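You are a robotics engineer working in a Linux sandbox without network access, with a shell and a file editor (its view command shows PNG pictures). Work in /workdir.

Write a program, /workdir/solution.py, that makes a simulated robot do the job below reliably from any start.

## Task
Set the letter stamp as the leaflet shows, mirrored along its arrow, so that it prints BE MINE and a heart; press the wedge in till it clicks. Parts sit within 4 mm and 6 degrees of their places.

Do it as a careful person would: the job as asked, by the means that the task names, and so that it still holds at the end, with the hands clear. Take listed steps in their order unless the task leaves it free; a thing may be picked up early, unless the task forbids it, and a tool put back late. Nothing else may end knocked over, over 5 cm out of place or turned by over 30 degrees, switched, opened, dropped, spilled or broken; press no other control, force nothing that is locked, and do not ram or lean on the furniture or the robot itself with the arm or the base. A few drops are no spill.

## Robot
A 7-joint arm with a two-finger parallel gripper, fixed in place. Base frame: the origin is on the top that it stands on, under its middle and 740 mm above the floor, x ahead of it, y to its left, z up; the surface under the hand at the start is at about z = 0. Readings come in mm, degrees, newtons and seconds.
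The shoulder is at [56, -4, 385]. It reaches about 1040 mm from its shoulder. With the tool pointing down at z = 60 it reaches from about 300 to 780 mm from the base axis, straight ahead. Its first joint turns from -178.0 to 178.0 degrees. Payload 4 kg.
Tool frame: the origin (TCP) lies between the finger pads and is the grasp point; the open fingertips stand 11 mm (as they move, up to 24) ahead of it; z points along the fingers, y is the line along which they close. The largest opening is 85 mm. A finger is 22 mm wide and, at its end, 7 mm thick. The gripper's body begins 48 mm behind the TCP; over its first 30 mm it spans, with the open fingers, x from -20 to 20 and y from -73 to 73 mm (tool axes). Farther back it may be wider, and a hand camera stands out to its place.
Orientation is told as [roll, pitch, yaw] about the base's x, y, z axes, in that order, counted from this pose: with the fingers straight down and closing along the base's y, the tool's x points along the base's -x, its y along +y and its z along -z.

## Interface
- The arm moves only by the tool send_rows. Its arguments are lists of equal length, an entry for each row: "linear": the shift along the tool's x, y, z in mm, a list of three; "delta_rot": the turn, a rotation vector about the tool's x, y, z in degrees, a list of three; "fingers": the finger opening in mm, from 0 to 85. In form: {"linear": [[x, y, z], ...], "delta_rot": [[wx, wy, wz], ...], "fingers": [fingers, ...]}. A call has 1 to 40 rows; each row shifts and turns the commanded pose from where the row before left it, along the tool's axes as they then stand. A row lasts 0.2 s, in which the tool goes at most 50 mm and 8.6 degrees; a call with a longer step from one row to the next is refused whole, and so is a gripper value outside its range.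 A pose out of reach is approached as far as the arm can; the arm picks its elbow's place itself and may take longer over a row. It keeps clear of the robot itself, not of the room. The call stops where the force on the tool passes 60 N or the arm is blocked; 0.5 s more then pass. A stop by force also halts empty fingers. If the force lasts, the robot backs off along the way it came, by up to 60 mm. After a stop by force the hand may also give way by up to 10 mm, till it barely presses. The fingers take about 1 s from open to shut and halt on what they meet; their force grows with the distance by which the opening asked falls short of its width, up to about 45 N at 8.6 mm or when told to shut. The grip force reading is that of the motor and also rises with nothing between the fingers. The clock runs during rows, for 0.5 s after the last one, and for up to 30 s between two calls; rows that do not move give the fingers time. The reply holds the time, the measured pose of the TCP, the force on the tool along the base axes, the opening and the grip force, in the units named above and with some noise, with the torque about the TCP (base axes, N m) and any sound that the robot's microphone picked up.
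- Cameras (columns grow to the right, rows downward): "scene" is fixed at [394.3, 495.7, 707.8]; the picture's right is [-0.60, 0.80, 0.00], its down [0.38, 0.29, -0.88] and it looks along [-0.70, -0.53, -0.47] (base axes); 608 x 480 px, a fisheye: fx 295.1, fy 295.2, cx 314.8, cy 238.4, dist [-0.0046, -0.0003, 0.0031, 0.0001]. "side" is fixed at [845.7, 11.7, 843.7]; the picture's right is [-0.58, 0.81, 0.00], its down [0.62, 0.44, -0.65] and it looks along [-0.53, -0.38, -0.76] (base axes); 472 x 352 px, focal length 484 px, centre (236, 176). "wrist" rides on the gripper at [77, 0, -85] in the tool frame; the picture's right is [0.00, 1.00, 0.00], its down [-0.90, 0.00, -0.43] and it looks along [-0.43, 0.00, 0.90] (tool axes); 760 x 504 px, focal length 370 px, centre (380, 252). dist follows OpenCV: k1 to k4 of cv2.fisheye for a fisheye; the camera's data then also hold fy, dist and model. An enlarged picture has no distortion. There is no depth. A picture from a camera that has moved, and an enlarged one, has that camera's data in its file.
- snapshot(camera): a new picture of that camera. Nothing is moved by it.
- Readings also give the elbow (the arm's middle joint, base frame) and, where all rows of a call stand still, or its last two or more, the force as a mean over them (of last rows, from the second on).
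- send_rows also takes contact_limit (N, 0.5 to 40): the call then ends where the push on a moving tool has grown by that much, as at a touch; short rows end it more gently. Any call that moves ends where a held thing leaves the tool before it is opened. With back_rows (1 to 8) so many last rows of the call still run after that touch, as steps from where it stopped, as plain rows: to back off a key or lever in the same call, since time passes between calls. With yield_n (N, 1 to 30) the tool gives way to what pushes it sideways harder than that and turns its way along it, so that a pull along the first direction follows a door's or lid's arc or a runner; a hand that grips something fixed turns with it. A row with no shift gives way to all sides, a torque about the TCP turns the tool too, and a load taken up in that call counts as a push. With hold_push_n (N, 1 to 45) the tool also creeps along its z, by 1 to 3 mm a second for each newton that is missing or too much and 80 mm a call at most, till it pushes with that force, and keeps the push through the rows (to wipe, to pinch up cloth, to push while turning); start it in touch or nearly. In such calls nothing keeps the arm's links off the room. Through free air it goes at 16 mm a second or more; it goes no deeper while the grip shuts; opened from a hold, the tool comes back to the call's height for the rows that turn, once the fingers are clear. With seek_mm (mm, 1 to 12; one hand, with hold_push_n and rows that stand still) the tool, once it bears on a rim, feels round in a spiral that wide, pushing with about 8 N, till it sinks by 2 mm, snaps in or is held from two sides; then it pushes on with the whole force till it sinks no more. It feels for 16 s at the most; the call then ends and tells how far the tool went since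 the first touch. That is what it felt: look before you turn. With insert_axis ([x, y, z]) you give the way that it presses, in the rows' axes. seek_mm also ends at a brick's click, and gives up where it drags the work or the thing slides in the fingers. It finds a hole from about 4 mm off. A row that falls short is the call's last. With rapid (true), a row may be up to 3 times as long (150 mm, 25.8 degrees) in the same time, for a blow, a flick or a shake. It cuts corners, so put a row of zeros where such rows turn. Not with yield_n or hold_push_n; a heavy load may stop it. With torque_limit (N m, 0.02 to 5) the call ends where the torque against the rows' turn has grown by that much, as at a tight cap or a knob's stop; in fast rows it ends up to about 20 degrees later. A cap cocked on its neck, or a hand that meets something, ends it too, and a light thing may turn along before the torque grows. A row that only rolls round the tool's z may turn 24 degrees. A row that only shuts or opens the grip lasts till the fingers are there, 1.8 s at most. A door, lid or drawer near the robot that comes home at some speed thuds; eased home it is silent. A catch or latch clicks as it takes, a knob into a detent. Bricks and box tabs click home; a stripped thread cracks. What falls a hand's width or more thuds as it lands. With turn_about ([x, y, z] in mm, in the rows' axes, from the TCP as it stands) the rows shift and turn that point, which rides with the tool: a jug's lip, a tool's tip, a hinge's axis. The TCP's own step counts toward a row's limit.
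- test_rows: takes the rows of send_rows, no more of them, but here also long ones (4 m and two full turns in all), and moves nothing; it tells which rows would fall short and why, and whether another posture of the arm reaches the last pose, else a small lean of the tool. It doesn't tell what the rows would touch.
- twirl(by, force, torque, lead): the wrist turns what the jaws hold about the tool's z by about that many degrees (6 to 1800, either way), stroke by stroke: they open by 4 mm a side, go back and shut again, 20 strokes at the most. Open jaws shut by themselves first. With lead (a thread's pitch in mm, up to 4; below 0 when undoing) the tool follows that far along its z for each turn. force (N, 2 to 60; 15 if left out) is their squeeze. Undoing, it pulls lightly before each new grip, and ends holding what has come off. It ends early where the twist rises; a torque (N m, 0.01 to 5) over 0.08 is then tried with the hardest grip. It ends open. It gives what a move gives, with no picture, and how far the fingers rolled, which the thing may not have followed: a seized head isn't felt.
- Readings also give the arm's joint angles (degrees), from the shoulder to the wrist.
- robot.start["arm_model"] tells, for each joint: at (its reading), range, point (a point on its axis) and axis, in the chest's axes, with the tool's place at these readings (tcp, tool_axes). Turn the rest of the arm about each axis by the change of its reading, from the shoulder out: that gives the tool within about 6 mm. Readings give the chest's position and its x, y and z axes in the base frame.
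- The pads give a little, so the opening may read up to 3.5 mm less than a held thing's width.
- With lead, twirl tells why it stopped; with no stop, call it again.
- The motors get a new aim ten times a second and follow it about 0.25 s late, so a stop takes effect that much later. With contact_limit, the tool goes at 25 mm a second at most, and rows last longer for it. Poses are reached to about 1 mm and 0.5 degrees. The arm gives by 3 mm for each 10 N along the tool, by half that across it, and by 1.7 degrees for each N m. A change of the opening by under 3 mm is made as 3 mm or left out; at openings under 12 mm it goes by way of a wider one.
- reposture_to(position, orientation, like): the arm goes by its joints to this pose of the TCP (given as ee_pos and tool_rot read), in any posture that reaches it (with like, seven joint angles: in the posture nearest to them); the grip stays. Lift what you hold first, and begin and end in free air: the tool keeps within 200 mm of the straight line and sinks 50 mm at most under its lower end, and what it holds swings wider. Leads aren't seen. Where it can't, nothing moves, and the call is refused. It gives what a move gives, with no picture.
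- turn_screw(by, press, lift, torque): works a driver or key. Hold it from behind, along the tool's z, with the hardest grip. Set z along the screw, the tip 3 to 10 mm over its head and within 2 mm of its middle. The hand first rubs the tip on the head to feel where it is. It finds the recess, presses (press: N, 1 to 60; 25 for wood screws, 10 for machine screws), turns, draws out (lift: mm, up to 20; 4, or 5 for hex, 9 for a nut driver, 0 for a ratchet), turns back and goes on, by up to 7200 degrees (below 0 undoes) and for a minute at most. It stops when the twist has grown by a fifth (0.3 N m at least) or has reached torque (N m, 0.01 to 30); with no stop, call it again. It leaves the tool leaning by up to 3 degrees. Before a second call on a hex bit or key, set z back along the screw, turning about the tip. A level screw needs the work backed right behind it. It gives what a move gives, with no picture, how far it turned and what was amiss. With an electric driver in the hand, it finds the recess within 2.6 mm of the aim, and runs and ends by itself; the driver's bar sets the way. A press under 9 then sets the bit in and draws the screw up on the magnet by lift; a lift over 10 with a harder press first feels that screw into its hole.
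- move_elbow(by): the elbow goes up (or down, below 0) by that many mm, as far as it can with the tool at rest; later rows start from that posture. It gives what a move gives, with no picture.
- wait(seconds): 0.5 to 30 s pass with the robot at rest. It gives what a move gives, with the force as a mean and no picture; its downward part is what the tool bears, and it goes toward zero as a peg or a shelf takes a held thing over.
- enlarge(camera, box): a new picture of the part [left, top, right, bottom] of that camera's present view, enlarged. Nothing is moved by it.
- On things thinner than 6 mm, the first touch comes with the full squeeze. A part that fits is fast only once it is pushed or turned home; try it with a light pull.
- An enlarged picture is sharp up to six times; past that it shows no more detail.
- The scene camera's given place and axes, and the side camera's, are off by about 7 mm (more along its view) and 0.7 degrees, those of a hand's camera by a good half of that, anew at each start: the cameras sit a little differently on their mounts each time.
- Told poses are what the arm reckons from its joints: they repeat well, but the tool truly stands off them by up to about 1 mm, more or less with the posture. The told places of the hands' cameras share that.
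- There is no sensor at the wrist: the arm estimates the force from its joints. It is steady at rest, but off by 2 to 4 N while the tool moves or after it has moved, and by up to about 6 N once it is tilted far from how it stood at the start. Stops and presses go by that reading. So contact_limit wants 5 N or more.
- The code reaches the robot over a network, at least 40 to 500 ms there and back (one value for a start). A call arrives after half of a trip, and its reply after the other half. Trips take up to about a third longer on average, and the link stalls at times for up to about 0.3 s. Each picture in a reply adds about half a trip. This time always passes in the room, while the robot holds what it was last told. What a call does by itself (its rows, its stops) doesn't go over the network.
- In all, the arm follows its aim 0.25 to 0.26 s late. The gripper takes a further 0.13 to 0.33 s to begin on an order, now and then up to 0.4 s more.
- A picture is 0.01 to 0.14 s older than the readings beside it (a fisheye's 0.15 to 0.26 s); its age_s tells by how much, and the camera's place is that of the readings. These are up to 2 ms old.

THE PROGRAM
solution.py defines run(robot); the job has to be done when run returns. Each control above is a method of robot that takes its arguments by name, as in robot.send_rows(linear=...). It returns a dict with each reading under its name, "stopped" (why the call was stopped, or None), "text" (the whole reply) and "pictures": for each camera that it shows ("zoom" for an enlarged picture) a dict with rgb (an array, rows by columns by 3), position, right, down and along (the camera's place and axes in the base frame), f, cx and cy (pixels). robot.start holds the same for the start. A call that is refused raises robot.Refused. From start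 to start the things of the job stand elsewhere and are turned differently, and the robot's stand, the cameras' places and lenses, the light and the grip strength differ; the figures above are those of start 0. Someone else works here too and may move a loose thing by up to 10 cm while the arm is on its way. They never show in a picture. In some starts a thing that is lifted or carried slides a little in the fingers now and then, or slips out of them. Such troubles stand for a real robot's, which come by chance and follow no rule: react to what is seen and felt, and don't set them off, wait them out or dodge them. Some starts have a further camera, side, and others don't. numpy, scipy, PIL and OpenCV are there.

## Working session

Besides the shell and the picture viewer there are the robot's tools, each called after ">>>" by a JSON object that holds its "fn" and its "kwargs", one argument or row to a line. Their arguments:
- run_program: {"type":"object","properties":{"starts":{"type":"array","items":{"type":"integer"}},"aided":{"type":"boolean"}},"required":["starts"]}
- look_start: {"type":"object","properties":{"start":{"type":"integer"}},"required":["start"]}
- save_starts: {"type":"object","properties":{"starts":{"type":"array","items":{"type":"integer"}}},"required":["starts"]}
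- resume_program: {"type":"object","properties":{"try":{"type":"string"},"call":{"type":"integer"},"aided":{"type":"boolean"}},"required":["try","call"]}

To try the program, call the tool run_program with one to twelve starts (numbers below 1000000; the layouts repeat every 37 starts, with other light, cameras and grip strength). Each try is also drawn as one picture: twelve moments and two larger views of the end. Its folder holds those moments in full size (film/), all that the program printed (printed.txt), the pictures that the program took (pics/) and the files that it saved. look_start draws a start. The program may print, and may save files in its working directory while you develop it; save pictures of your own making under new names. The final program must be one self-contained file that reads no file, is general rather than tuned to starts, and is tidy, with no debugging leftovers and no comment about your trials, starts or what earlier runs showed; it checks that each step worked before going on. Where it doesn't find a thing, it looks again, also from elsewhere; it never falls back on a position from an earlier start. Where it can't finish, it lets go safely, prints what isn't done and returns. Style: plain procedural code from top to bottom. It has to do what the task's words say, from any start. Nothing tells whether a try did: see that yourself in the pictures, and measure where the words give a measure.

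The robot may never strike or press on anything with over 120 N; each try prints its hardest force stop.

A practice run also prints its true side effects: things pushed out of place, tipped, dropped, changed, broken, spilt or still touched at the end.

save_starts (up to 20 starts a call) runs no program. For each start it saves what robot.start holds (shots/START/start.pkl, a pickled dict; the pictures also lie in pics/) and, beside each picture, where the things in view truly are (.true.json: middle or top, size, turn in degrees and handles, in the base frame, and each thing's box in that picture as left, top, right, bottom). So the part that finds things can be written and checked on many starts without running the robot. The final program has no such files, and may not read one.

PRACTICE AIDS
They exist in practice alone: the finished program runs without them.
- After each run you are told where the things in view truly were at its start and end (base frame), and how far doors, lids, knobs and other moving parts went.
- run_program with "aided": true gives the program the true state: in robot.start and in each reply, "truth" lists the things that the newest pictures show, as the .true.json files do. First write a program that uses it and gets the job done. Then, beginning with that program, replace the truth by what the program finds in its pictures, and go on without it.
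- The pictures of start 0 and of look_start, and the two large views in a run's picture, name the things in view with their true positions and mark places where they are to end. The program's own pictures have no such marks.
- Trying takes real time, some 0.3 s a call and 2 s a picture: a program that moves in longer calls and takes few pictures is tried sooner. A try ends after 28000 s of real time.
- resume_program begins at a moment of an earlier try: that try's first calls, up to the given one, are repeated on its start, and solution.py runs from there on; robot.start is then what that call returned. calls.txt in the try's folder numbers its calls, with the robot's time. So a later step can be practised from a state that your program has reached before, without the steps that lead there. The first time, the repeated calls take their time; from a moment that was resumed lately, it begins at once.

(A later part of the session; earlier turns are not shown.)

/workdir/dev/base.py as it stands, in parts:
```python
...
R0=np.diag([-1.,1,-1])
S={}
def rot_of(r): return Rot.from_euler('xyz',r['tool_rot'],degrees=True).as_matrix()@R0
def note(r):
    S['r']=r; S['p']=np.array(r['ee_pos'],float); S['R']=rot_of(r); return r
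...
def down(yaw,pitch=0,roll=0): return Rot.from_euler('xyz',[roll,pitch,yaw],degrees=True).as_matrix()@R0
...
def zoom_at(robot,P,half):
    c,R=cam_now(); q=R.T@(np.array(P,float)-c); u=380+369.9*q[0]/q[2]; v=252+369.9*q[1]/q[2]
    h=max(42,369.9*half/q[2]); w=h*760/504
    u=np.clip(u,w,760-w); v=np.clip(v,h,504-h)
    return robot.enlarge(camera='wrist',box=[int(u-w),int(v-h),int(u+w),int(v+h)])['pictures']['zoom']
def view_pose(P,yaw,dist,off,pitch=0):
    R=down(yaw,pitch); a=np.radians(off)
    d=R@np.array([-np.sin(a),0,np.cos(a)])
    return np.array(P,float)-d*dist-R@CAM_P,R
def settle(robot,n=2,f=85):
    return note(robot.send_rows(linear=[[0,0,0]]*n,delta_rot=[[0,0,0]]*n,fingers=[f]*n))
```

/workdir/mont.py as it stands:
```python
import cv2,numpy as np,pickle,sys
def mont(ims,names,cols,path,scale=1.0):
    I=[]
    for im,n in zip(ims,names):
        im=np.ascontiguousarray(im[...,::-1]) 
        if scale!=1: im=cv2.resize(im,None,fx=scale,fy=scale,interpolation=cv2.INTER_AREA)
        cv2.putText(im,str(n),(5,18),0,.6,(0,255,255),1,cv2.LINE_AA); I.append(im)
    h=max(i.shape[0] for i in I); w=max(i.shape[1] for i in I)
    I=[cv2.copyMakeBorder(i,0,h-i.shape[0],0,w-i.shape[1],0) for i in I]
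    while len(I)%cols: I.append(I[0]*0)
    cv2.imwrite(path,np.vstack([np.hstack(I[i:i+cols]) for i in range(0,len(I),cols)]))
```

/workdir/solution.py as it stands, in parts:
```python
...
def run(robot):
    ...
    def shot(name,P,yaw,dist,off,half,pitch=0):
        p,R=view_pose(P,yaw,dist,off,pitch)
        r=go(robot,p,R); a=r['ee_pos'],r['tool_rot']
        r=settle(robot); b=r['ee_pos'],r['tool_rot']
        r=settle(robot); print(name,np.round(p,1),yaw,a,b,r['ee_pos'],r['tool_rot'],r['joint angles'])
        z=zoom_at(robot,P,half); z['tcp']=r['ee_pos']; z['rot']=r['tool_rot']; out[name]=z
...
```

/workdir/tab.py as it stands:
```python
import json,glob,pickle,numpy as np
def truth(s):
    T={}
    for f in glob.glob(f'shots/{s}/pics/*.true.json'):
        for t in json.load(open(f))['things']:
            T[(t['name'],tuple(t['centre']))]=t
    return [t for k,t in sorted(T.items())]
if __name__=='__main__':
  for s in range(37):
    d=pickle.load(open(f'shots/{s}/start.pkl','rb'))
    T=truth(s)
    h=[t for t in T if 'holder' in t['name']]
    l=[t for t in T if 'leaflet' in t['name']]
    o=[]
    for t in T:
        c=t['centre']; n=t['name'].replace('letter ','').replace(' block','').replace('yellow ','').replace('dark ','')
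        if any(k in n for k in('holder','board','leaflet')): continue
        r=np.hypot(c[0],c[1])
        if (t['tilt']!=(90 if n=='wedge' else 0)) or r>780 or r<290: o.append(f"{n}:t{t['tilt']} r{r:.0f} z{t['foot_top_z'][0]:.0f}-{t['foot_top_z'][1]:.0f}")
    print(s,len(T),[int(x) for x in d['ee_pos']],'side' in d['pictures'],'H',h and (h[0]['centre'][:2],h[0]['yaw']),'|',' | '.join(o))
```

View /workdir/pics/a.png

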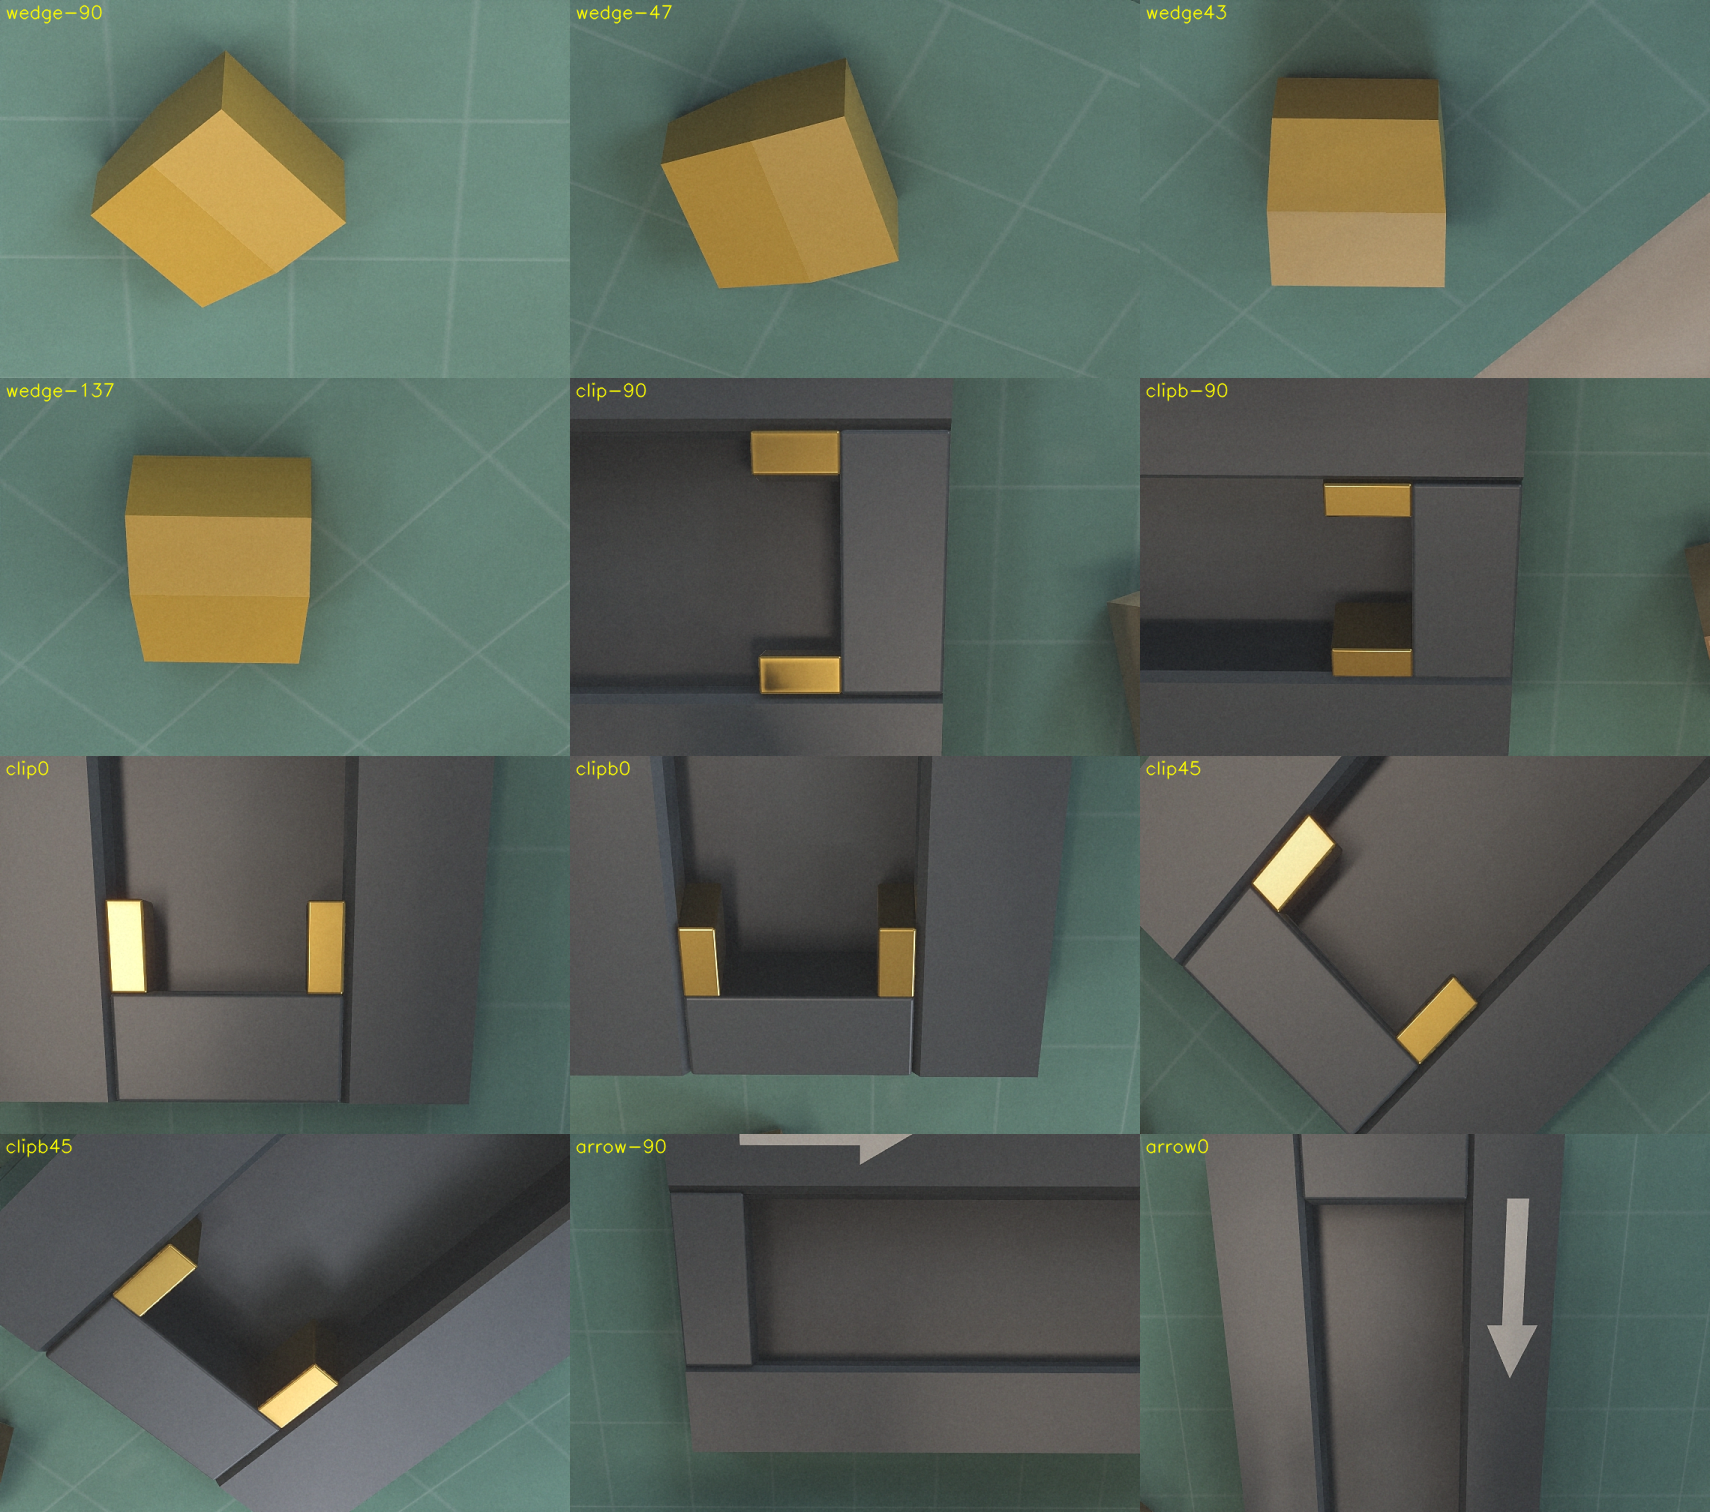

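```bash
cd /workdir; cat >> dev/base.py <<'E'
ARM={}
def load_arm(start):
    m=start['arm_model']; o=np.array(start['chest position']); A=np.array(start['chest axes']).T
    ARM.update(at=np.radians(m['at']),pt=np.array(m['point'])@A.T+o,ax=np.array(m['axis'])@A.T,rng=np.radians(m['range']),
               tcp=A@np.array(m['tcp'])+o,R=A@np.array(m['tool_axes']).T)
    ARM['ax']/=np.linalg.norm(ARM['ax'],axis=1)[:,None]
def fk(q):
    Rs=Rot.from_rotvec(ARM['ax']*(q-ARM['at'])[:,None]).as_matrix()
    R=np.eye(3);t=np.zeros(3);P=[];A=[]
    for i in range(7):
        P.append(R@ARM['pt'][i]+t);A.append(R@ARM['ax'][i])
        t=t+R@(ARM['pt'][i]-Rs[i]@ARM['pt'][i]);R=R@Rs[i]
    return R@ARM['tcp']+t,R@ARM['R'],np.array(P),np.array(A)
def ik(p,R,q3=0):
    w=p-309.5*R[:,2]; az=np.arctan2(w[1],w[0]-60)
    q=np.array([az,.6,q3,1.6,0,.9,0.])
    for it in range(60):
        t,Rq,P,A=fk(q)
        e=np.r_[(p-t)/300,Rot.from_matrix(R@Rq.T).as_rotvec()]
        if np.abs(e).max()<1e-4:break
        J=np.vstack([np.cross(A,t-P).T/300,A.T]);J[:,2]=0
        d=J.T@np.linalg.solve(J@J.T+1e-4*np.eye(6),e); q+=d*min(1,.5/np.abs(d).max())
    q=(q+np.pi)%(2*np.pi)-np.pi
    if abs(q[4])>np.pi/2: q[4]+=np.pi;q[5]*=-1;q[6]+=np.pi
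    q=(q+np.pi)%(2*np.pi)-np.pi
    return np.degrees(q),np.abs(e).max()
def rpy(R): return Rot.from_matrix(R@R0).as_euler('xyz',degrees=True).tolist()
def post(robot,p,R,q3=0):
    p=np.array(p,float); q,e=ik(p,R,q3); t0=S['r']['time_s']
    r=note(robot.reposture_to(position=p.tolist(),orientation=rpy(R),like=q.tolist()))
    print('post',np.round(p,1),np.round(rpy(R),1),np.round(q,1),'->',r['ee_pos'],r['tool_rot'],r['joint angles'],round(r['time_s']-t0,1),r['stopped'])
    return r
def zoom_fixed(robot,name,P,half):
    c=robot.start['pictures'][name]; H,W=c['rgb'].shape[:2]
    q=np.array([c['right'],c['down'],c['along']])@(np.array(P)-c['position']); u=c['cx']+c['f']*q[0]/q[2]; v=c['cy']+c['f']*q[1]/q[2]
    h=c['f']*half/q[2]; w=h*W/H
    return robot.enlarge(camera=name,box=[int(max(0,u-w)),int(max(0,v-h)),int(min(W,u+w)),int(min(H,v+h))])['pictures']['zoom']
E
cat dev/base.py > solution.py; cat >> solution.py <<'E'
def run(robot):
    note(robot.start); load_arm(robot.start)
    out={}
    def keep(name,z): z['p']=S['p'];z['R']=S['R'];z['open']=S['r']['opening'];out[name]=z
    C=robot.start['pictures']['side']['position']
    M=np.array([430,-280,330.]); d=(M-C)/np.linalg.norm(M-C)
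    t=np.cross(d,[0,0,1]);t/=np.linalg.norm(t); z=np.cross(d,t); z*=-np.sign(z[2])
    for name,x in (('prof',t),('front',d),('back',-d)):
        R=np.array([x,np.cross(z,x),z]).T
        post(robot,M+z*100,R)
        for f in (85,30):
            settle(robot,6,f)
            keep(f'{name}{f}',zoom_fixed(robot,'side',M,150))
            keep(f'{name}{f}z',zoom_fixed(robot,'side',M+z*75,65))
    post(robot,[400,-300,230],down(90))
    for f in (85,60,45,30,20,10,0):
        settle(robot,6,f); keep(f'w{f}',robot.snapshot(camera='wrist')['pictures']['wrist']); print(f,S['r']['opening'],S['r']['finger_force'])
    settle(robot,6,85)
    post(robot,[330,-380,230],down(-90,-20))
    for n,P in (('above',[215,-512,40]),('fin',[335,-512,40]),('seven',[470,-512,40])):
        keep(n,zoom_at(robot,P,46))
    post(robot,[330,-380,300],down(-90,-45))
    keep('leaf',robot.snapshot(camera='wrist')['pictures']['wrist'])
    pickle.dump(out,open('out.pkl','wb'))
E
```

```text
(no output)
```

>>> {"fn": "run_program", "kwargs": {
  "starts": [0],
  "aided": true
}}

```text
start 0: the program ran to its end; ended at 80 s after 43 calls; force stops 0; side effects: none; picture: runs/006_start0/film.png
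truly, at the start (base frame, mm): letter b block middle [593.0, -473.0, 17.0], turned -180.0 degrees; letter e block middle [412.0, -166.0, 12.0], turned 33.0 degrees; dark spacer block middle [20.0, -243.0, 18.0], turned 177.0 degrees; letter m block middle [303.0, -401.0, 20.0], turned -45.0 degrees; letter i block middle [555.0, -277.0, 20.0], turned 46.0 degrees; letter n block middle [660.0, -407.0, 15.0], turned 170.0 degrees; letter e block middle [462.0, -341.0, 20.0], turned 18.0 degrees; heart block middle [178.0, -214.0, 20.0], turned 67.0 degrees; yellow wedge middle [285.0, -220.0, 14.0], turned -137.0 degrees; stamp holder middle [321.0, -325.0, 17.0], turned 180.0 degrees; green project board middle [323.0, -325.0, 4.0], turned 180.0 degrees; letter o block middle [488.0, -425.0, 20.0], turned 170.0 degrees; letter stamp leaflet middle [340.0, -587.0, 133.0], turned -178.0 degrees; letter l block middle [78.0, -230.0, 20.0], turned -168.0 degrees
truly, at the end (base frame, mm): letter b block middle [593.0, -473.0, 17.0], turned -180.0 degrees; letter e block middle [412.0, -166.0, 12.0], turned 33.0 degrees; dark spacer block middle [20.0, -243.0, 18.0], turned 177.0 degrees; letter m block middle [303.0, -401.0, 20.0], turned -45.0 degrees; letter i block middle [555.0, -277.0, 20.0], turned 46.0 degrees; letter n block middle [660.0, -407.0, 15.0], turned 170.0 degrees; letter e block middle [462.0, -341.0, 20.0], turned 18.0 degrees; heart block middle [178.0, -214.0, 20.0], turned 67.0 degrees; yellow wedge middle [285.0, -220.0, 14.0], turned -137.0 degrees; stamp holder middle [321.0, -325.0, 17.0], turned 180.0 degrees; letter stamp leaflet middle [340.0, -587.0, 133.0], turned -178.0 degrees; green project board middle [323.0, -325.0, 4.0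], turned 180.0 degrees; letter o block middle [488.0, -425.0, 20.0], turned 170.0 degrees; letter l block middle [78.0, -230.0, 20.0], turned -168.0 degrees
post [ 488.2 -239.2  259.7] [ 45.3   0.  -54.9] [ -56.    36.1    0.   105.9  -58.1   56.9 -137.2] -> [488.0, -239.6, 259.4] [45.4, 0.0, -55.0] [-55.7, 36.1, 0.5, 105.9, -58.4, 57.1, -137.1] 3.6 None
post [ 488.2 -239.2  259.7] [  0.  -45.3  35.1] [-56.   36.1   0.  105.9 -58.1  56.9 -47.2] -> [488.2, -238.6, 259.5] [0.1, -45.6, 35.0] [-55.7, 36.2, 0.5, 105.9, -58.5, 57.3, -46.9] 5.6 None
post [ 488.2 -239.2  259.7] [   0.    45.3 -144.9] [-56.   36.1   0.  105.9 -58.1  56.9 132.8] -> [488.0, -238.9, 259.5] [-0.2, 45.4, -145.1] [-57.0, 36.2, -1.5, 105.8, -57.4, 56.3, 132.1] 10.2 None
post [ 400. -300.  230.] [ 0.  0. 90.] [-41.6  30.9   0.  100.1   0.   49.  -48.4] -> [399.6, -300.0, 229.9] [0.1, -0.2, 90.2] [-42.0, 31.0, -0.4, 99.9, 0.1, 49.2, -48.2] 10.2 None
85 84.8 0.1
60 60.0 0.1
45 44.9 0.1
30 29.9 0.0
20 20.1 0.0
10 10.0 0.0
0 0.0 35.8
post [ 330. -380.  230.] [  0. -20. -90.] [-45.6  26.    0.  114.4  30.2  28.4 110.3] -> [329.6, -380.2, 230.2] [0.2, -20.1, -90.1] [-47.3, 25.9, -2.1, 114.5, 32.0, 28.6, 108.7] 8.8 None
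post [ 330. -380.  300.] [ -0. -45. -90.] [-31.   19.6   0.  126.9  81.9  37.7  50.6] -> [329.7, -379.8, 300.0] [0.2, -45.0, -90.4] [-28.8, 19.6, 2.8, 126.9, 81.4, 36.8, 50.7] 4.3 None
```

```bash
cd /workdir; cat > dev/grid.py <<'E'
import numpy as np,cv2
def proj(c,P):
    q=(np.asarray(P,float)-c['position'])@np.array([c['right'],c['down'],c['along']]).T
    return np.stack([c['cx']+c['f']*q[...,0]/q[...,2],c['cy']+c['f']*q[...,1]/q[...,2]],-1)
def rect(c,o,u,v,ur,vr,s,grid=0,gain=1):
    U,V=np.meshgrid(np.arange(ur[0],ur[1],1/s),np.arange(vr[0],vr[1],1/s))
    m=(proj(c,np.array(o)+U[...,None]*np.array(u)+V[...,None]*np.array(v))-.5).astype(np.float32)
    im=cv2.remap(c['rgb'],m[...,0],m[...,1],cv2.INTER_LINEAR)
    if gain!=1: im=(255*(im/255.)**(1/gain)).astype(np.uint8)
    if grid:
        ov=im.copy()
        for a in range(int(np.ceil(ur[0]/grid))*grid,int(ur[1]),grid):
            x=int((a-ur[0])*s); cv2.line(ov,(x,0),(x,9999),(255,0,0) if a==0 else (0,255,255),1); cv2.putText(im,str(a),(x+1,im.shape[0]-4),0,.35,(255,255,0),1)
        for a in range(int(np.ceil(vr[0]/grid))*grid,int(vr[1]),grid):
            y=int((a-vr[0])*s); cv2.line(ov,(0,y),(9999,y),(255,0,0) if a==0 else (0,255,255),1); cv2.putText(im,str(a),(1,y-1),0,.35,(255,255,0),1)
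        im=cv2.addWeighted(im,.75,ov,.25,0)
    return im
E
python3 -c "
from mont import *
from dev.grid import *
o=pickle.load(open('runs/006_start0/out.pkl','rb'))
I=[];N=[]
for k,ax in (('prof85',0),('prof30',0),('front85',1),('back30',1)):
    c=o[k];I.append(rect(c,c['p'],c['R'][:,ax],c['R'][:,2],(-110,120),(-260,40),2,20,1.6));N.append(k)
mont(I,N,4,'pics/a.png')
k=['above','fin','seven','leaf']
mont([o[i]['rgb'][::-1,::-1] for i in k],k,2,'pics/b.png')
"
```

```text
(no output)
```

View /workdir/pics/a.png

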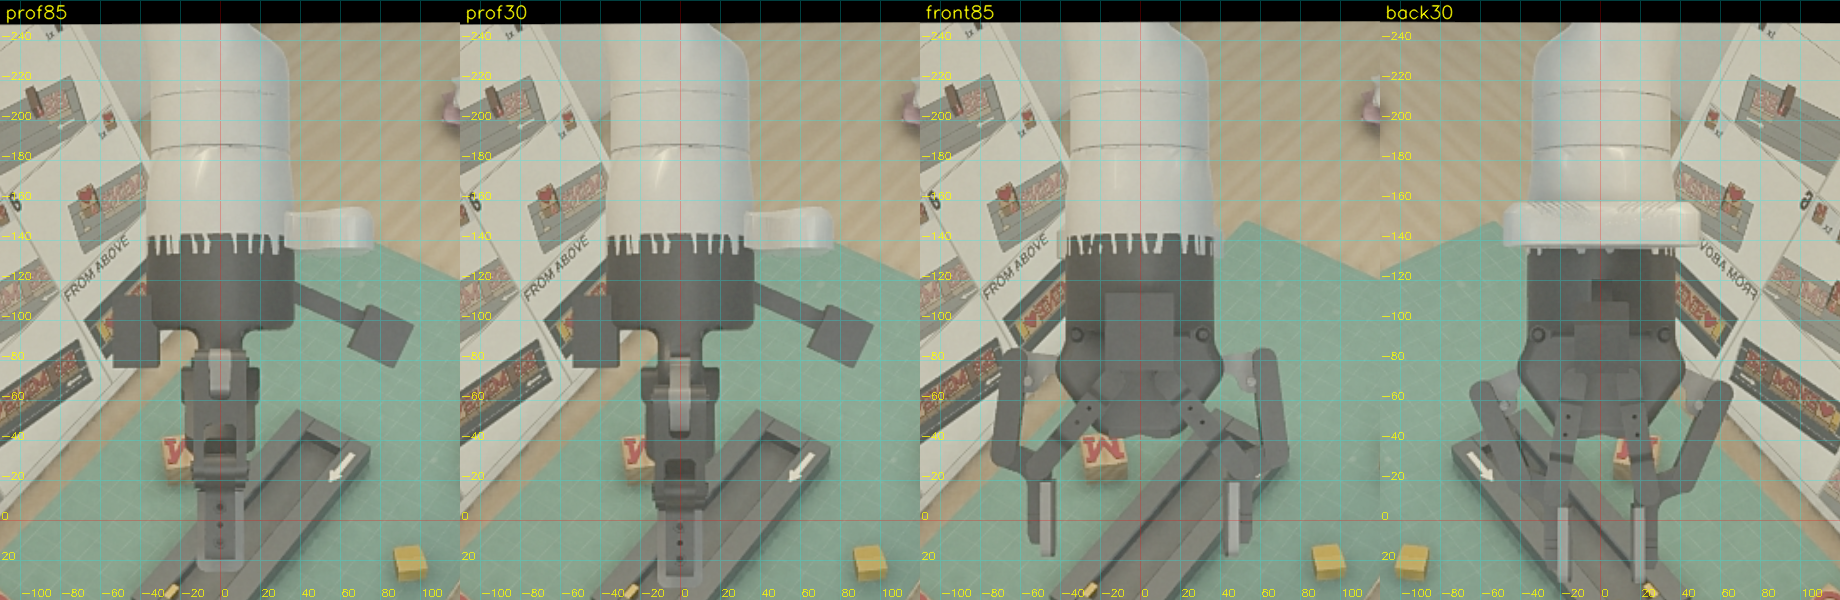

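View /workdir/pics/b.png

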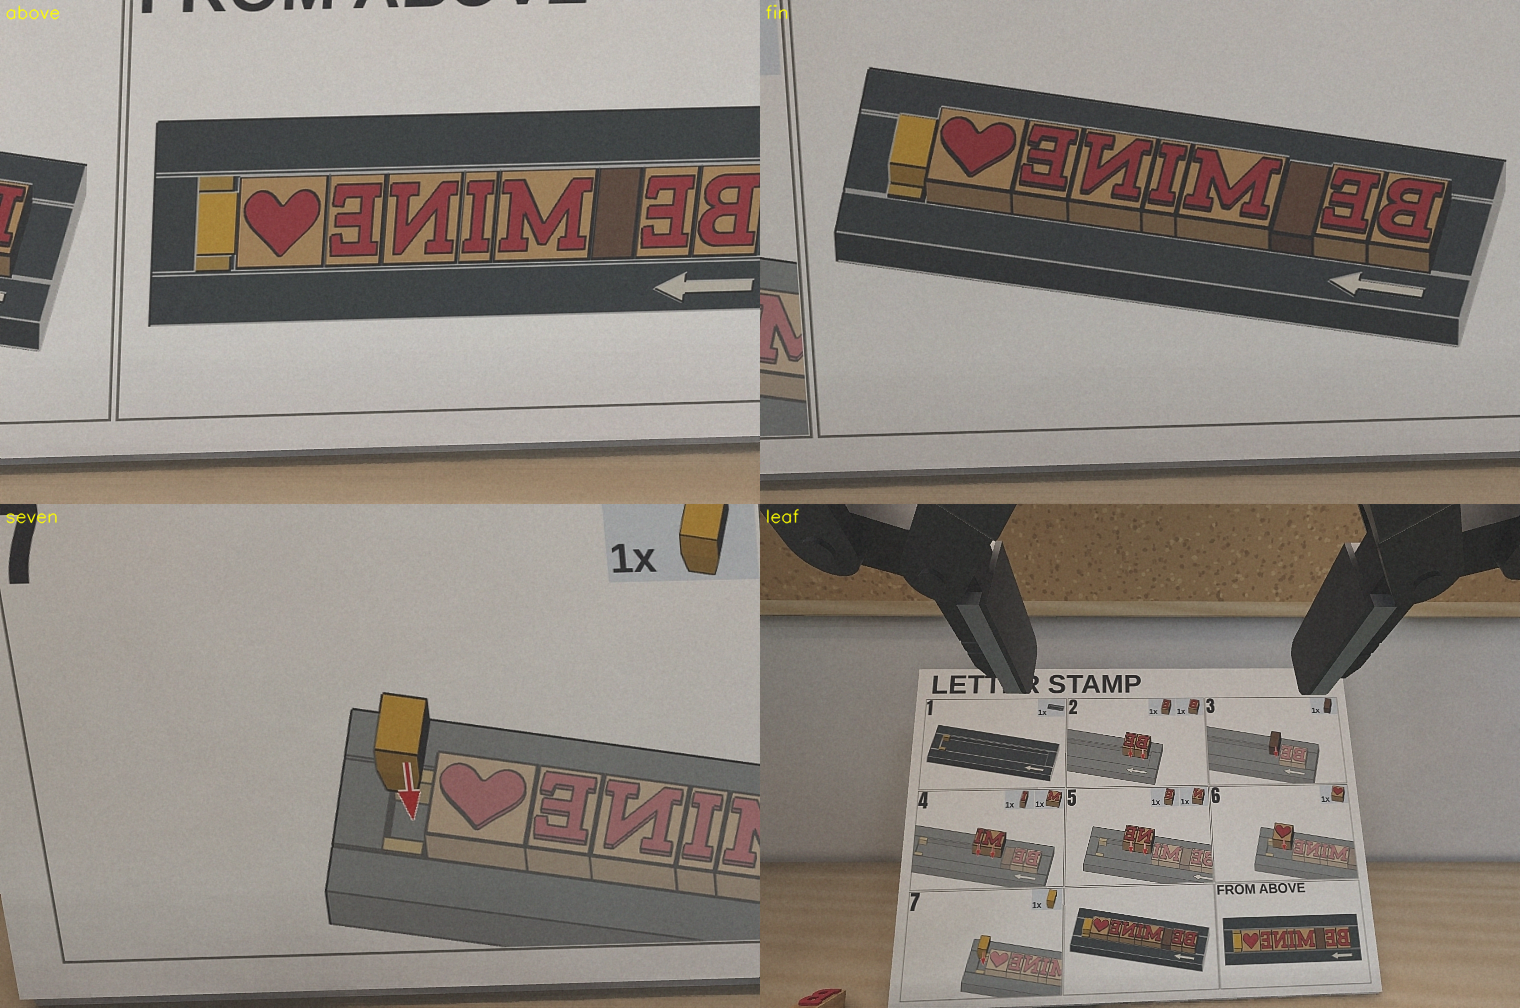

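```bash
cd /workdir; cat dev/base.py > solution.py; cat >> solution.py <<'E'
import time
def run(robot):
    note(robot.start); load_arm(robot.start)
    out={}
    T={}
    for t in robot.start['truth']: T.setdefault(t['name'],t)
    def keep(name,z): z['p']=S['p'];z['R']=S['R'];z['q']=S['r']['joint angles'];out[name]=z
    def shot(name,P,yaw,dist,off,half,pitch=0):
        p,R=view_pose(P,yaw,dist,off,pitch)
        t=time.time(); post(robot,p,R); t1=time.time(); settle(robot,2); t2=time.time()
        keep(name,zoom_at(robot,P,half)); print('   real',round(t1-t,1),round(t2-t1,1),round(time.time()-t2,1),S['r']['ee_pos'],S['r']['tool_rot'])
    H=np.array(T['stamp holder']['centre']); a=T['stamp holder']['yaw']; ex=np.array([np.cos(np.radians(a)),np.sin(np.radians(a)),0])
    for y,pi in ((0,0),(45,-15),(90,0),(135,-15),(180,0),(-135,-15),(-90,0)):
        shot(f'all{y}',H,a+y,260,8,75 if y%180==90 else 95,pi)
        keep(f'clip{y}',zoom_at(robot,H-ex*88,30))
        keep(f'arrow{y}',zoom_at(robot,H+ex*80,40))
    for n,t in T.items():
        if 'block' in n or 'wedge' in n:
            c=np.array(t['centre']); az=np.degrees(np.arctan2(c[1],c[0]-60))
            for k,(y,pi) in enumerate(((120,0),(180,20),(-120,0)) if np.hypot(c[0]-60,c[1])>450 else ((120,-25),(180,-25),(-120,-25))):
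                p,R=view_pose(c,az+y,200,12,pi)
                if ik(p,R)[1]<1e-3:
                    try: shot(f'{n}{k}',c,az+y,200,12,26,pi)
                    except robot.Refused as e: print('refused',e)
    out['truth']=robot.start['truth']
    pickle.dump(out,open('out.pkl','wb'))
E
python3 - <<'E'
from tab import *
for s in (21,13,14,34): print(s,[(t['name'][:9],t['centre']) for t in truth(s)])
E
```

```text
21 [('dark spac', [296.0, 88.0, 18.0]), ('green pro', [529.0, 140.0, 4.0]), ('heart blo', [287.0, -65.0, 20.0]), ('letter b ', [482.0, 221.0, 20.0]), ('letter e ', [456.0, -159.0, 12.0]), ('letter e ', [678.0, 105.0, 20.0]), ('letter i ', [645.0, 383.0, 20.0]), ('letter l ', [289.0, 34.0, 20.0]), ('letter m ', [402.0, 6.0, 20.0]), ('letter n ', [423.0, 230.0, 20.0]), ('letter o ', [716.0, 186.0, 20.0]), ('letter st', [739.0, -32.0, 133.0]), ('stamp hol', [528.0, 139.0, 17.0]), ('yellow we', [661.0, 476.0, 9.0])]
13 [('dark spac', [413.0, 45.0, 18.0]), ('green pro', [600.0, 140.0, 4.0]), ('heart blo', [451.0, 97.0, 20.0]), ('letter b ', [554.0, 283.0, 20.0]), ('letter e ', [487.0, 201.0, 20.0]), ('letter e ', [758.0, 102.0, 20.0]), ('letter i ', [415.0, 125.0, 20.0]), ('letter l ', [359.0, 34.0, 20.0]), ('letter m ', [690.0, 63.0, 20.0]), ('letter n ', [541.0, 213.0, 20.0]), ('letter o ', [787.0, 186.0, 20.0]), ('letter st', [796.0, -53.0, 133.0]), ('stamp hol', [598.0, 139.0, 17.0]), ('yellow we', [659.0, 419.0, 6.0])]
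14 [('dark spac', [389.0, -89.0, 18.0]), ('green pro', [600.0, 140.0, 4.0]), ('heart blo', [451.0, 105.0, 20.0]), ('letter b ', [681.0, 389.0, 20.0]), ('letter e ', [547.0, 177.0, 20.0]), ('letter e ', [713.0, 63.0, 20.0]), ('letter i ', [403.0, 154.0, 12.0]), ('letter l ', [359.0, 34.0, 20.0]), ('letter m ', [549.0, -24.0, 20.0]), ('letter n ', [590.0, 317.0, 20.0]), ('letter o ', [787.0, 186.0, 20.0]), ('letter st', [781.0, -53.0, 133.0]), ('stamp hol', [598.0, 139.0, 17.0]), ('yellow we', [713.0, 419.0, 14.0])]
34 [('dark spac', [423.0, 172.0, 18.0]), ('green pro', [494.0, 105.0, 4.0]), ('heart blo', [310.0, -107.0, 20.0]), ('letter b ', [476.0, 211.0, 20.0]), ('letter e ', [243.0, -60.0, 20.0]), ('letter e ', [540.0, 52.0, 20.0]), ('letter i ', [595.0, 334.0, 20.0]), ('letter l ', [253.0, -1.0, 20.0]), ('letter m ', [356.0, -43.0, 20.0]), ('letter n ', [689.0, 257.0, 20.0]), ('letter o ', [681.0, 150.0, 20.0]), ('stamp hol', [492.0, 103.0, 17.0]), ('yellow we', [421.0, 255.0, 6.0])]
```

>>> {"fn": "run_program", "kwargs": {
  "starts": [21,34],
  "aided": true
}}

```text
start 21: the program ran to its end; ended at 193 s after 119 calls; force stops 0; side effects: none; picture: runs/007_start21/film.png
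truly, at the start (base frame, mm): letter b block middle [482.0, 221.0, 20.0], turned 90.0 degrees; letter e block middle [456.0, -159.0, 12.0], turned -121.0 degrees; dark spacer block middle [296.0, 88.0, 18.0], turned 31.0 degrees; letter m block middle [402.0, 6.0, 20.0], turned -29.0 degrees; letter i block middle [645.0, 383.0, 20.0], turned -70.0 degrees; letter n block middle [423.0, 230.0, 20.0], turned -145.0 degrees; letter e block middle [678.0, 105.0, 20.0], turned -161.0 degrees; heart block middle [287.0, -65.0, 20.0], turned -42.0 degrees; yellow wedge middle [661.0, 476.0, 9.0], turned 64.0 degrees; stamp holder middle [528.0, 139.0, 17.0], turned -135.0 degrees; green project board middle [529.0, 140.0, 4.0], turned -135.0 degrees; letter l block middle [289.0, 34.0, 20.0], turned -123.0 degrees; letter o block middle [716.0, 186.0, 20.0], turned -145.0 degrees; letter stamp leaflet middle [739.0, -32.0, 133.0], turned -133.0 degrees
truly, at the end (base frame, mm): letter b block middle [482.0, 221.0, 20.0], turned 90.0 degrees; letter e block middle [456.0, -159.0, 12.0], turned -121.0 degrees; dark spacer block middle [296.0, 88.0, 18.0], turned 31.0 degrees; letter m block middle [402.0, 6.0, 20.0], turned -29.0 degrees; letter i block middle [645.0, 383.0, 20.0], turned -70.0 degrees; letter n block middle [423.0, 230.0, 20.0], turned -145.0 degrees; letter e block middle [678.0, 105.0, 20.0], turned -161.0 degrees; heart block middle [287.0, -65.0, 20.0], turned -42.0 degrees; yellow wedge middle [661.0, 476.0, 9.0], turned 64.0 degrees; letter o block middle [716.0, 186.0, 20.0], turned -145.0 degrees; letter stamp leaflet middle [739.0, -32.0, 133.0], turned -133.0 degrees; stamp holder middle [528.0, 139.0, 17.0], turned -135.0 degrees; green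 project board middle [529.0, 140.0, 4.0], turned -135.0 degrees; letter l block middle [289.0, 34.0, 20.0], turned -123.0 degrees
5. 104.] [-38.4  37.2   0.  128.2 -25.   37.5 -14.6] -> [290.9, -79.5, 135.7] [-0.1, -24.9, 104.1] [-37.9, 37.1, 0.7, 128.3, -25.7, 37.7, -13.9] 5.1 None
   real 1.4 0.3 0.6 [290.9, -79.2, 135.6] [-0.1, -24.9, 104.1]
post [301.1 -69.  135.2] [  0. -25. 164.] [-1.620e+01  3.960e+01  0.000e+00  1.192e+02  1.000e-01  4.610e+01
  1.000e-01] -> [301.4, -69.1, 135.6] [0.1, -25.0, 164.0] [-16.4, 39.6, -0.4, 119.2, 0.6, 46.2, -0.4] 2.6 None
   real 0.7 0.3 0.6 [301.4, -69.0, 135.5] [0.1, -25.0, 163.9]
post [297.5 -54.8 135.2] [   0.  -25. -136.] [  6.   37.2   0.  128.2  25.3  37.5  14.8] -> [298.0, -54.7, 135.1] [-0.1, -24.8, -135.8] [5.6, 37.1, -0.3, 128.2, 25.5, 37.5, 14.8] 2.6 None
   real 0.6 0.3 0.8 [297.9, -54.9, 135.1] [-0.1, -24.8, -136.0]
post [605.2 431.8 100.8] [   0.    20.  -141.6] [38.3 58.5  0.  74.2 -0.1 27.3  0.2] -> [605.1, 431.8, 100.6] [0.2, 20.0, -141.3] [38.3, 58.5, -0.2, 74.2, 0.6, 27.3, -0.2] 3.8 None
   real 0.8 0.6 0.7 [605.2, 431.7, 100.6] [0.2, 20.0, -141.4]
post [298.1  22.5 135.2] [  0.  -25.  128.4] [-14.3  37.    0.  129.  -25.1  37.  -14.1] -> [298.0, 22.8, 135.7] [0.0, -25.0, 128.2] [-13.8, 36.9, 0.7, 129.1, -25.9, 37.2, -13.5] 3.8 None
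   real 0.8 0.3 0.7 [298.2, 22.9, 135.4] [0.0, -25.1, 128.3]
post [303.5  36.2 135.2] [   0.   -25.  -171.6] [8.300e+00 3.940e+01 0.000e+00 1.201e+02 1.000e-01 4.550e+01 1.000e-01] -> [302.9, 36.6, 134.9] [0.1, -24.9, -171.4] [8.1, 39.3, -0.4, 120.3, 0.5, 45.3, -0.3] 2.7 None
   real 0.5 0.6 0.7 [303.0, 36.6, 134.9] [0.0, -24.9, -171.5]
post [294.4  47.6 135.2] [   0.   -25.  -111.6] [ 30.7  37.    0.  129.   25.4  37.   14.2] -> [294.3, 47.5, 135.1] [0.2, -24.8, -111.6] [30.4, 36.9, -0.4, 129.3, 26.1, 36.7, 13.6] 2.6 None
   real 0.5 0.3 0.8 [294.4, 47.5, 135.0] [0.2, -24.8, -111.7]
post [690.6 210.7 130.6] [  0.    0.  135.8] [ 18.4  64.    0.   50.2   0.   65.8 -62.5] -> [690.6, 210.5, 131.1] [0.0, 0.2, 136.0] [19.0, 63.8, 1.6, 50.5, -1.4, 65.6, -61.8] 5.2 None
   real 1.1 0.6 0.7 [690.4, 210.3, 130.9] [0.0, 0.2, 136.0]
post [647.6 166.6 111.8] [   0.    20.  -164.2] [15.7 49.6  0.  94.5 -0.2 15.9  0.3] -> [647.3, 167.1, 111.3] [0.1, 20.2, -164.1] [15.9, 49.7, 0.2, 94.7, -0.2, 15.5, 0.3] 4.7 None
   real 0.9 0.3 0.6 [647.6, 167.0, 111.4] [0.1, 20.2, -164.1]
post [707.3 151.7 130.6] [   0.     0.  -104.2] [13.1 64.   0.  50.2  0.  65.8 62.7] -> [707.1, 150.9, 130.2] [0.0, 0.2, -104.3] [12.4, 64.0, -1.4, 50.4, 1.2, 65.6, 62.1] 4.5 None
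   real 0.9 0.6 0.6 [707.2, 151.1, 130.4] [0.0, 0.1, -104.3]

start 34: the program ran to its end; ended at 198 s after 125 calls; force stops 0; side effects: none; picture: runs/007_start34/film.png
truly, at the start (base frame, mm): letter b block middle [476.0, 211.0, 20.0], turned 55.0 degrees; letter e block middle [243.0, -60.0, 20.0], turned 8.0 degrees; dark spacer block middle [423.0, 172.0, 18.0], turned -138.0 degrees; letter m block middle [356.0, -43.0, 20.0], turned -145.0 degrees; letter i block middle [595.0, 334.0, 20.0], turned 99.0 degrees; letter n block middle [689.0, 257.0, 20.0], turned 3.0 degrees; letter e block middle [540.0, 52.0, 20.0], turned 144.0 degrees; heart block middle [310.0, -107.0, 20.0], turned -143.0 degrees; yellow wedge middle [421.0, 255.0, 6.0], turned 124.0 degrees; stamp holder middle [492.0, 103.0, 17.0], turned -135.0 degrees; green project board middle [494.0, 105.0, 4.0], turned -135.0 degrees; letter l block middle [253.0, -1.0, 20.0], turned -123.0 degrees; letter o block middle [681.0, 150.0, 20.0], turned -145.0 degrees
truly, at the end (base frame, mm): letter b block middle [476.0, 211.0, 20.0], turned 55.0 degrees; letter e block middle [243.0, -60.0, 20.0], turned 8.0 degrees; dark spacer block middle [423.0, 172.0, 18.0], turned -138.0 degrees; letter m block middle [356.0, -43.0, 20.0], turned -145.0 degrees; letter i block middle [595.0, 334.0, 20.0], turned 99.0 degrees; letter n block middle [689.0, 257.0, 20.0], turned 3.0 degrees; letter e block middle [540.0, 52.0, 20.0], turned 144.0 degrees; heart block middle [310.0, -107.0, 20.0], turned -143.0 degrees; yellow wedge middle [421.0, 255.0, 6.0], turned 124.0 degrees; letter o block middle [681.0, 150.0, 20.0], turned -145.0 degrees; letter stamp leaflet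 middle [684.0, -67.0, 133.0], turned -136.0 degrees; stamp holder middle [492.0, 103.0, 17.0], turned -135.0 degrees; green project board middle [494.0, 105.0, 4.0], turned -135.0 degrees; letter l block middle [253.0, -1.0, 20.0], turned -123.0 degrees
5.2] [   0.   -25.  -143.2] [ -3.3  38.8   0.  122.   24.3  41.4  18.7] -> [321.1, -97.9, 135.5] [-0.1, -25.1, -143.0] [-3.4, 38.8, -0.3, 122.0, 24.5, 41.6, 18.5] 2.5 None
   real 0.5 0.3 1.0 [321.0, -98.1, 135.2] [-0.1, -25.1, -143.1]
post [434.3 248.9 121.2] [  0.  -25.  155.2] [ 21.3  51.8   0.   89.  -20.8  58.9 -32.2] -> [434.4, 249.8, 121.9] [0.1, -25.1, 155.1] [20.6, 51.9, -1.2, 88.7, -19.8, 58.8, -33.2] 3.8 None
   real 0.8 0.3 0.7 [434.3, 249.3, 121.9] [0.0, -25.1, 155.1]
post [433.  263.5 121.2] [   0.   -25.  -144.8] [35.1 57.3  0.  74.8  0.1 72.9  0.1] -> [432.6, 263.5, 120.7] [0.3, -25.0, -145.0] [34.7, 57.4, -0.9, 74.8, 0.9, 72.9, -0.8] 2.9 None
   real 0.6 0.3 1.0 [432.7, 263.5, 120.9] [0.2, -25.0, -145.1]
post [419.7 269.6 121.2] [  0.  -25.  -84.8] [48.8 51.8  0.  88.9 20.9 58.9 32.4] -> [419.6, 269.9, 121.1] [-0.1, -24.8, -84.9] [48.3, 51.8, -0.7, 88.8, 21.3, 59.1, 32.0] 2.8 None
   real 0.6 0.3 0.6 [419.6, 269.7, 120.9] [-0.1, -24.8, -85.0]
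post [260.3 -13.7 135.2] [  0.  -25.  119.7] [-26.   35.7   0.  135.5 -26.2  32.6  -9.2] -> [259.6, -13.6, 134.6] [-0.2, -25.1, 119.8] [-26.3, 35.9, -0.1, 135.6, -26.6, 32.5, -8.6] 4.6 None
   real 0.9 0.3 1.2 [259.7, -13.6, 134.6] [-0.2, -25.1, 119.9]
post [267.7  -1.1 135.2] [  0.  -25.  179.7] [-6.000e-01  3.740e+01  0.000e+00  1.273e+02  2.000e-01  4.030e+01
  1.000e-01] -> [268.0, -1.1, 135.4] [-0.2, -25.1, 179.8] [-0.8, 37.5, -0.1, 127.1, 0.1, 40.5, 0.4] 2.6 None
   real 0.6 0.3 0.6 [267.9, -1.1, 135.3] [-0.2, -25.1, 179.7]
post [260.4  11.7 135.2] [   0.   -25.  -120.3] [ 24.8  35.7   0.  135.4  26.7  32.6   9.4] -> [260.4, 12.0, 135.5] [0.0, -25.0, -120.3] [24.3, 35.7, -0.7, 135.4, 27.1, 32.8, 8.8] 2.6 None
   real 0.5 0.3 0.6 [260.4, 12.1, 135.4] [0.0, -24.9, -120.3]
post [656.6 175.7 130.6] [  0.    0.  133.6] [ 16.3  57.9   0.   64.6   0.   57.6 -62.7] -> [656.1, 175.2, 129.8] [0.0, -0.1, 133.4] [16.5, 57.9, 0.6, 64.5, -0.7, 57.6, -62.4] 4.8 None
   real 1.0 0.6 0.7 [656.1, 175.4, 130.2] [0.0, -0.1, 133.5]
post [611.9 133.3 111.8] [   0.    20.  -166.4] [ 13.4  46.4   0.  103.6  -0.4  10.    0.6] -> [611.8, 133.0, 112.4] [-0.1, 19.9, -166.3] [13.0, 46.4, -0.4, 103.5, 0.1, 10.2, 0.4] 4.4 None
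   real 0.9 0.3 0.7 [611.9, 133.0, 112.3] [-0.1, 19.9, -166.4]
post [671.  116.  130.6] [   0.     0.  -106.4] [10.6 57.9  0.  64.5  0.  57.6 63. ] -> [671.1, 115.8, 130.1] [0.2, 0.1, -106.6] [10.2, 57.8, -0.9, 64.8, 0.9, 57.2, 62.3] 4.4 None
   real 1.1 0.8 0.7 [671.0, 115.9, 130.1] [0.2, 0.1, -106.6]
```

```bash
cd /workdir; python3 -c "
from mont import *
I=[];N=[]
for s in (21,34):
  o=pickle.load(open(f'runs/007_start{s}/out.pkl','rb'))
  k=[k for k in o if 'block' in k or 'wedge' in k]
  I+=[o[i]['rgb'][:,128:632] for i in k];N+=[i.replace('letter ','').replace(' block','') for i in k]
mont(I,N,10,'pics/a.png',0.37)"
```

```text
(no output)
```

View /workdir/pics/a.png

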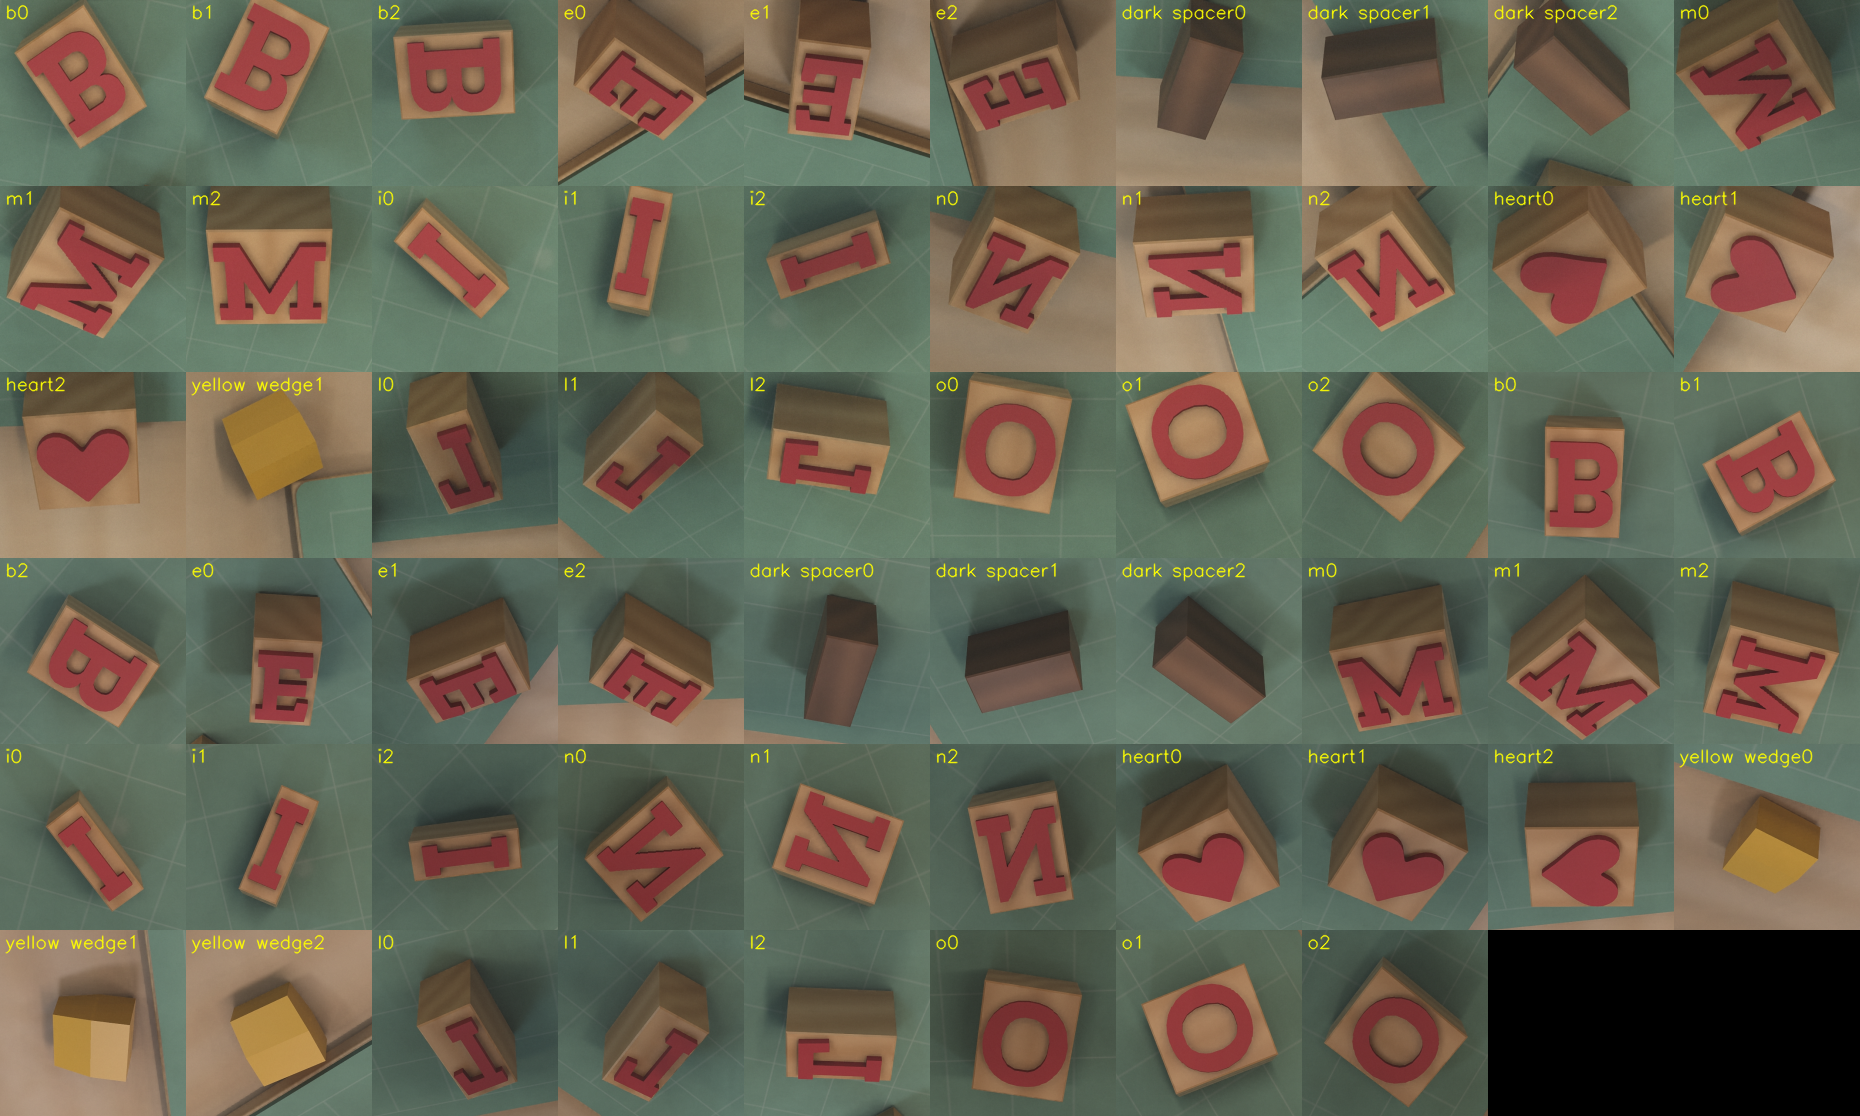

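```bash
cd /workdir; python3 -c "
from mont import *
from dev.grid import *
o=pickle.load(open('runs/007_start21/out.pkl','rb'))
a=np.radians(-135);ex=np.array([np.cos(a),np.sin(a),0]);ey=np.array([-ex[1],ex[0],0])
I=[];N=[]
for k in ('clip0','clip90','clip180'):
    I.append(rect(o[k],[528,139,25],ex,-ey,(-115,-55),(-40,40),7,10,1.5));N.append(k)
for k in ('arrow0','arrow90','arrow180'):
    I.append(rect(o[k],[528,139,25],ex,-ey,(50,110),(-40,40),7,10,1.5));N.append(k)
mont(I,N,3,'pics/a.png')"
```

```text
(no output)
```

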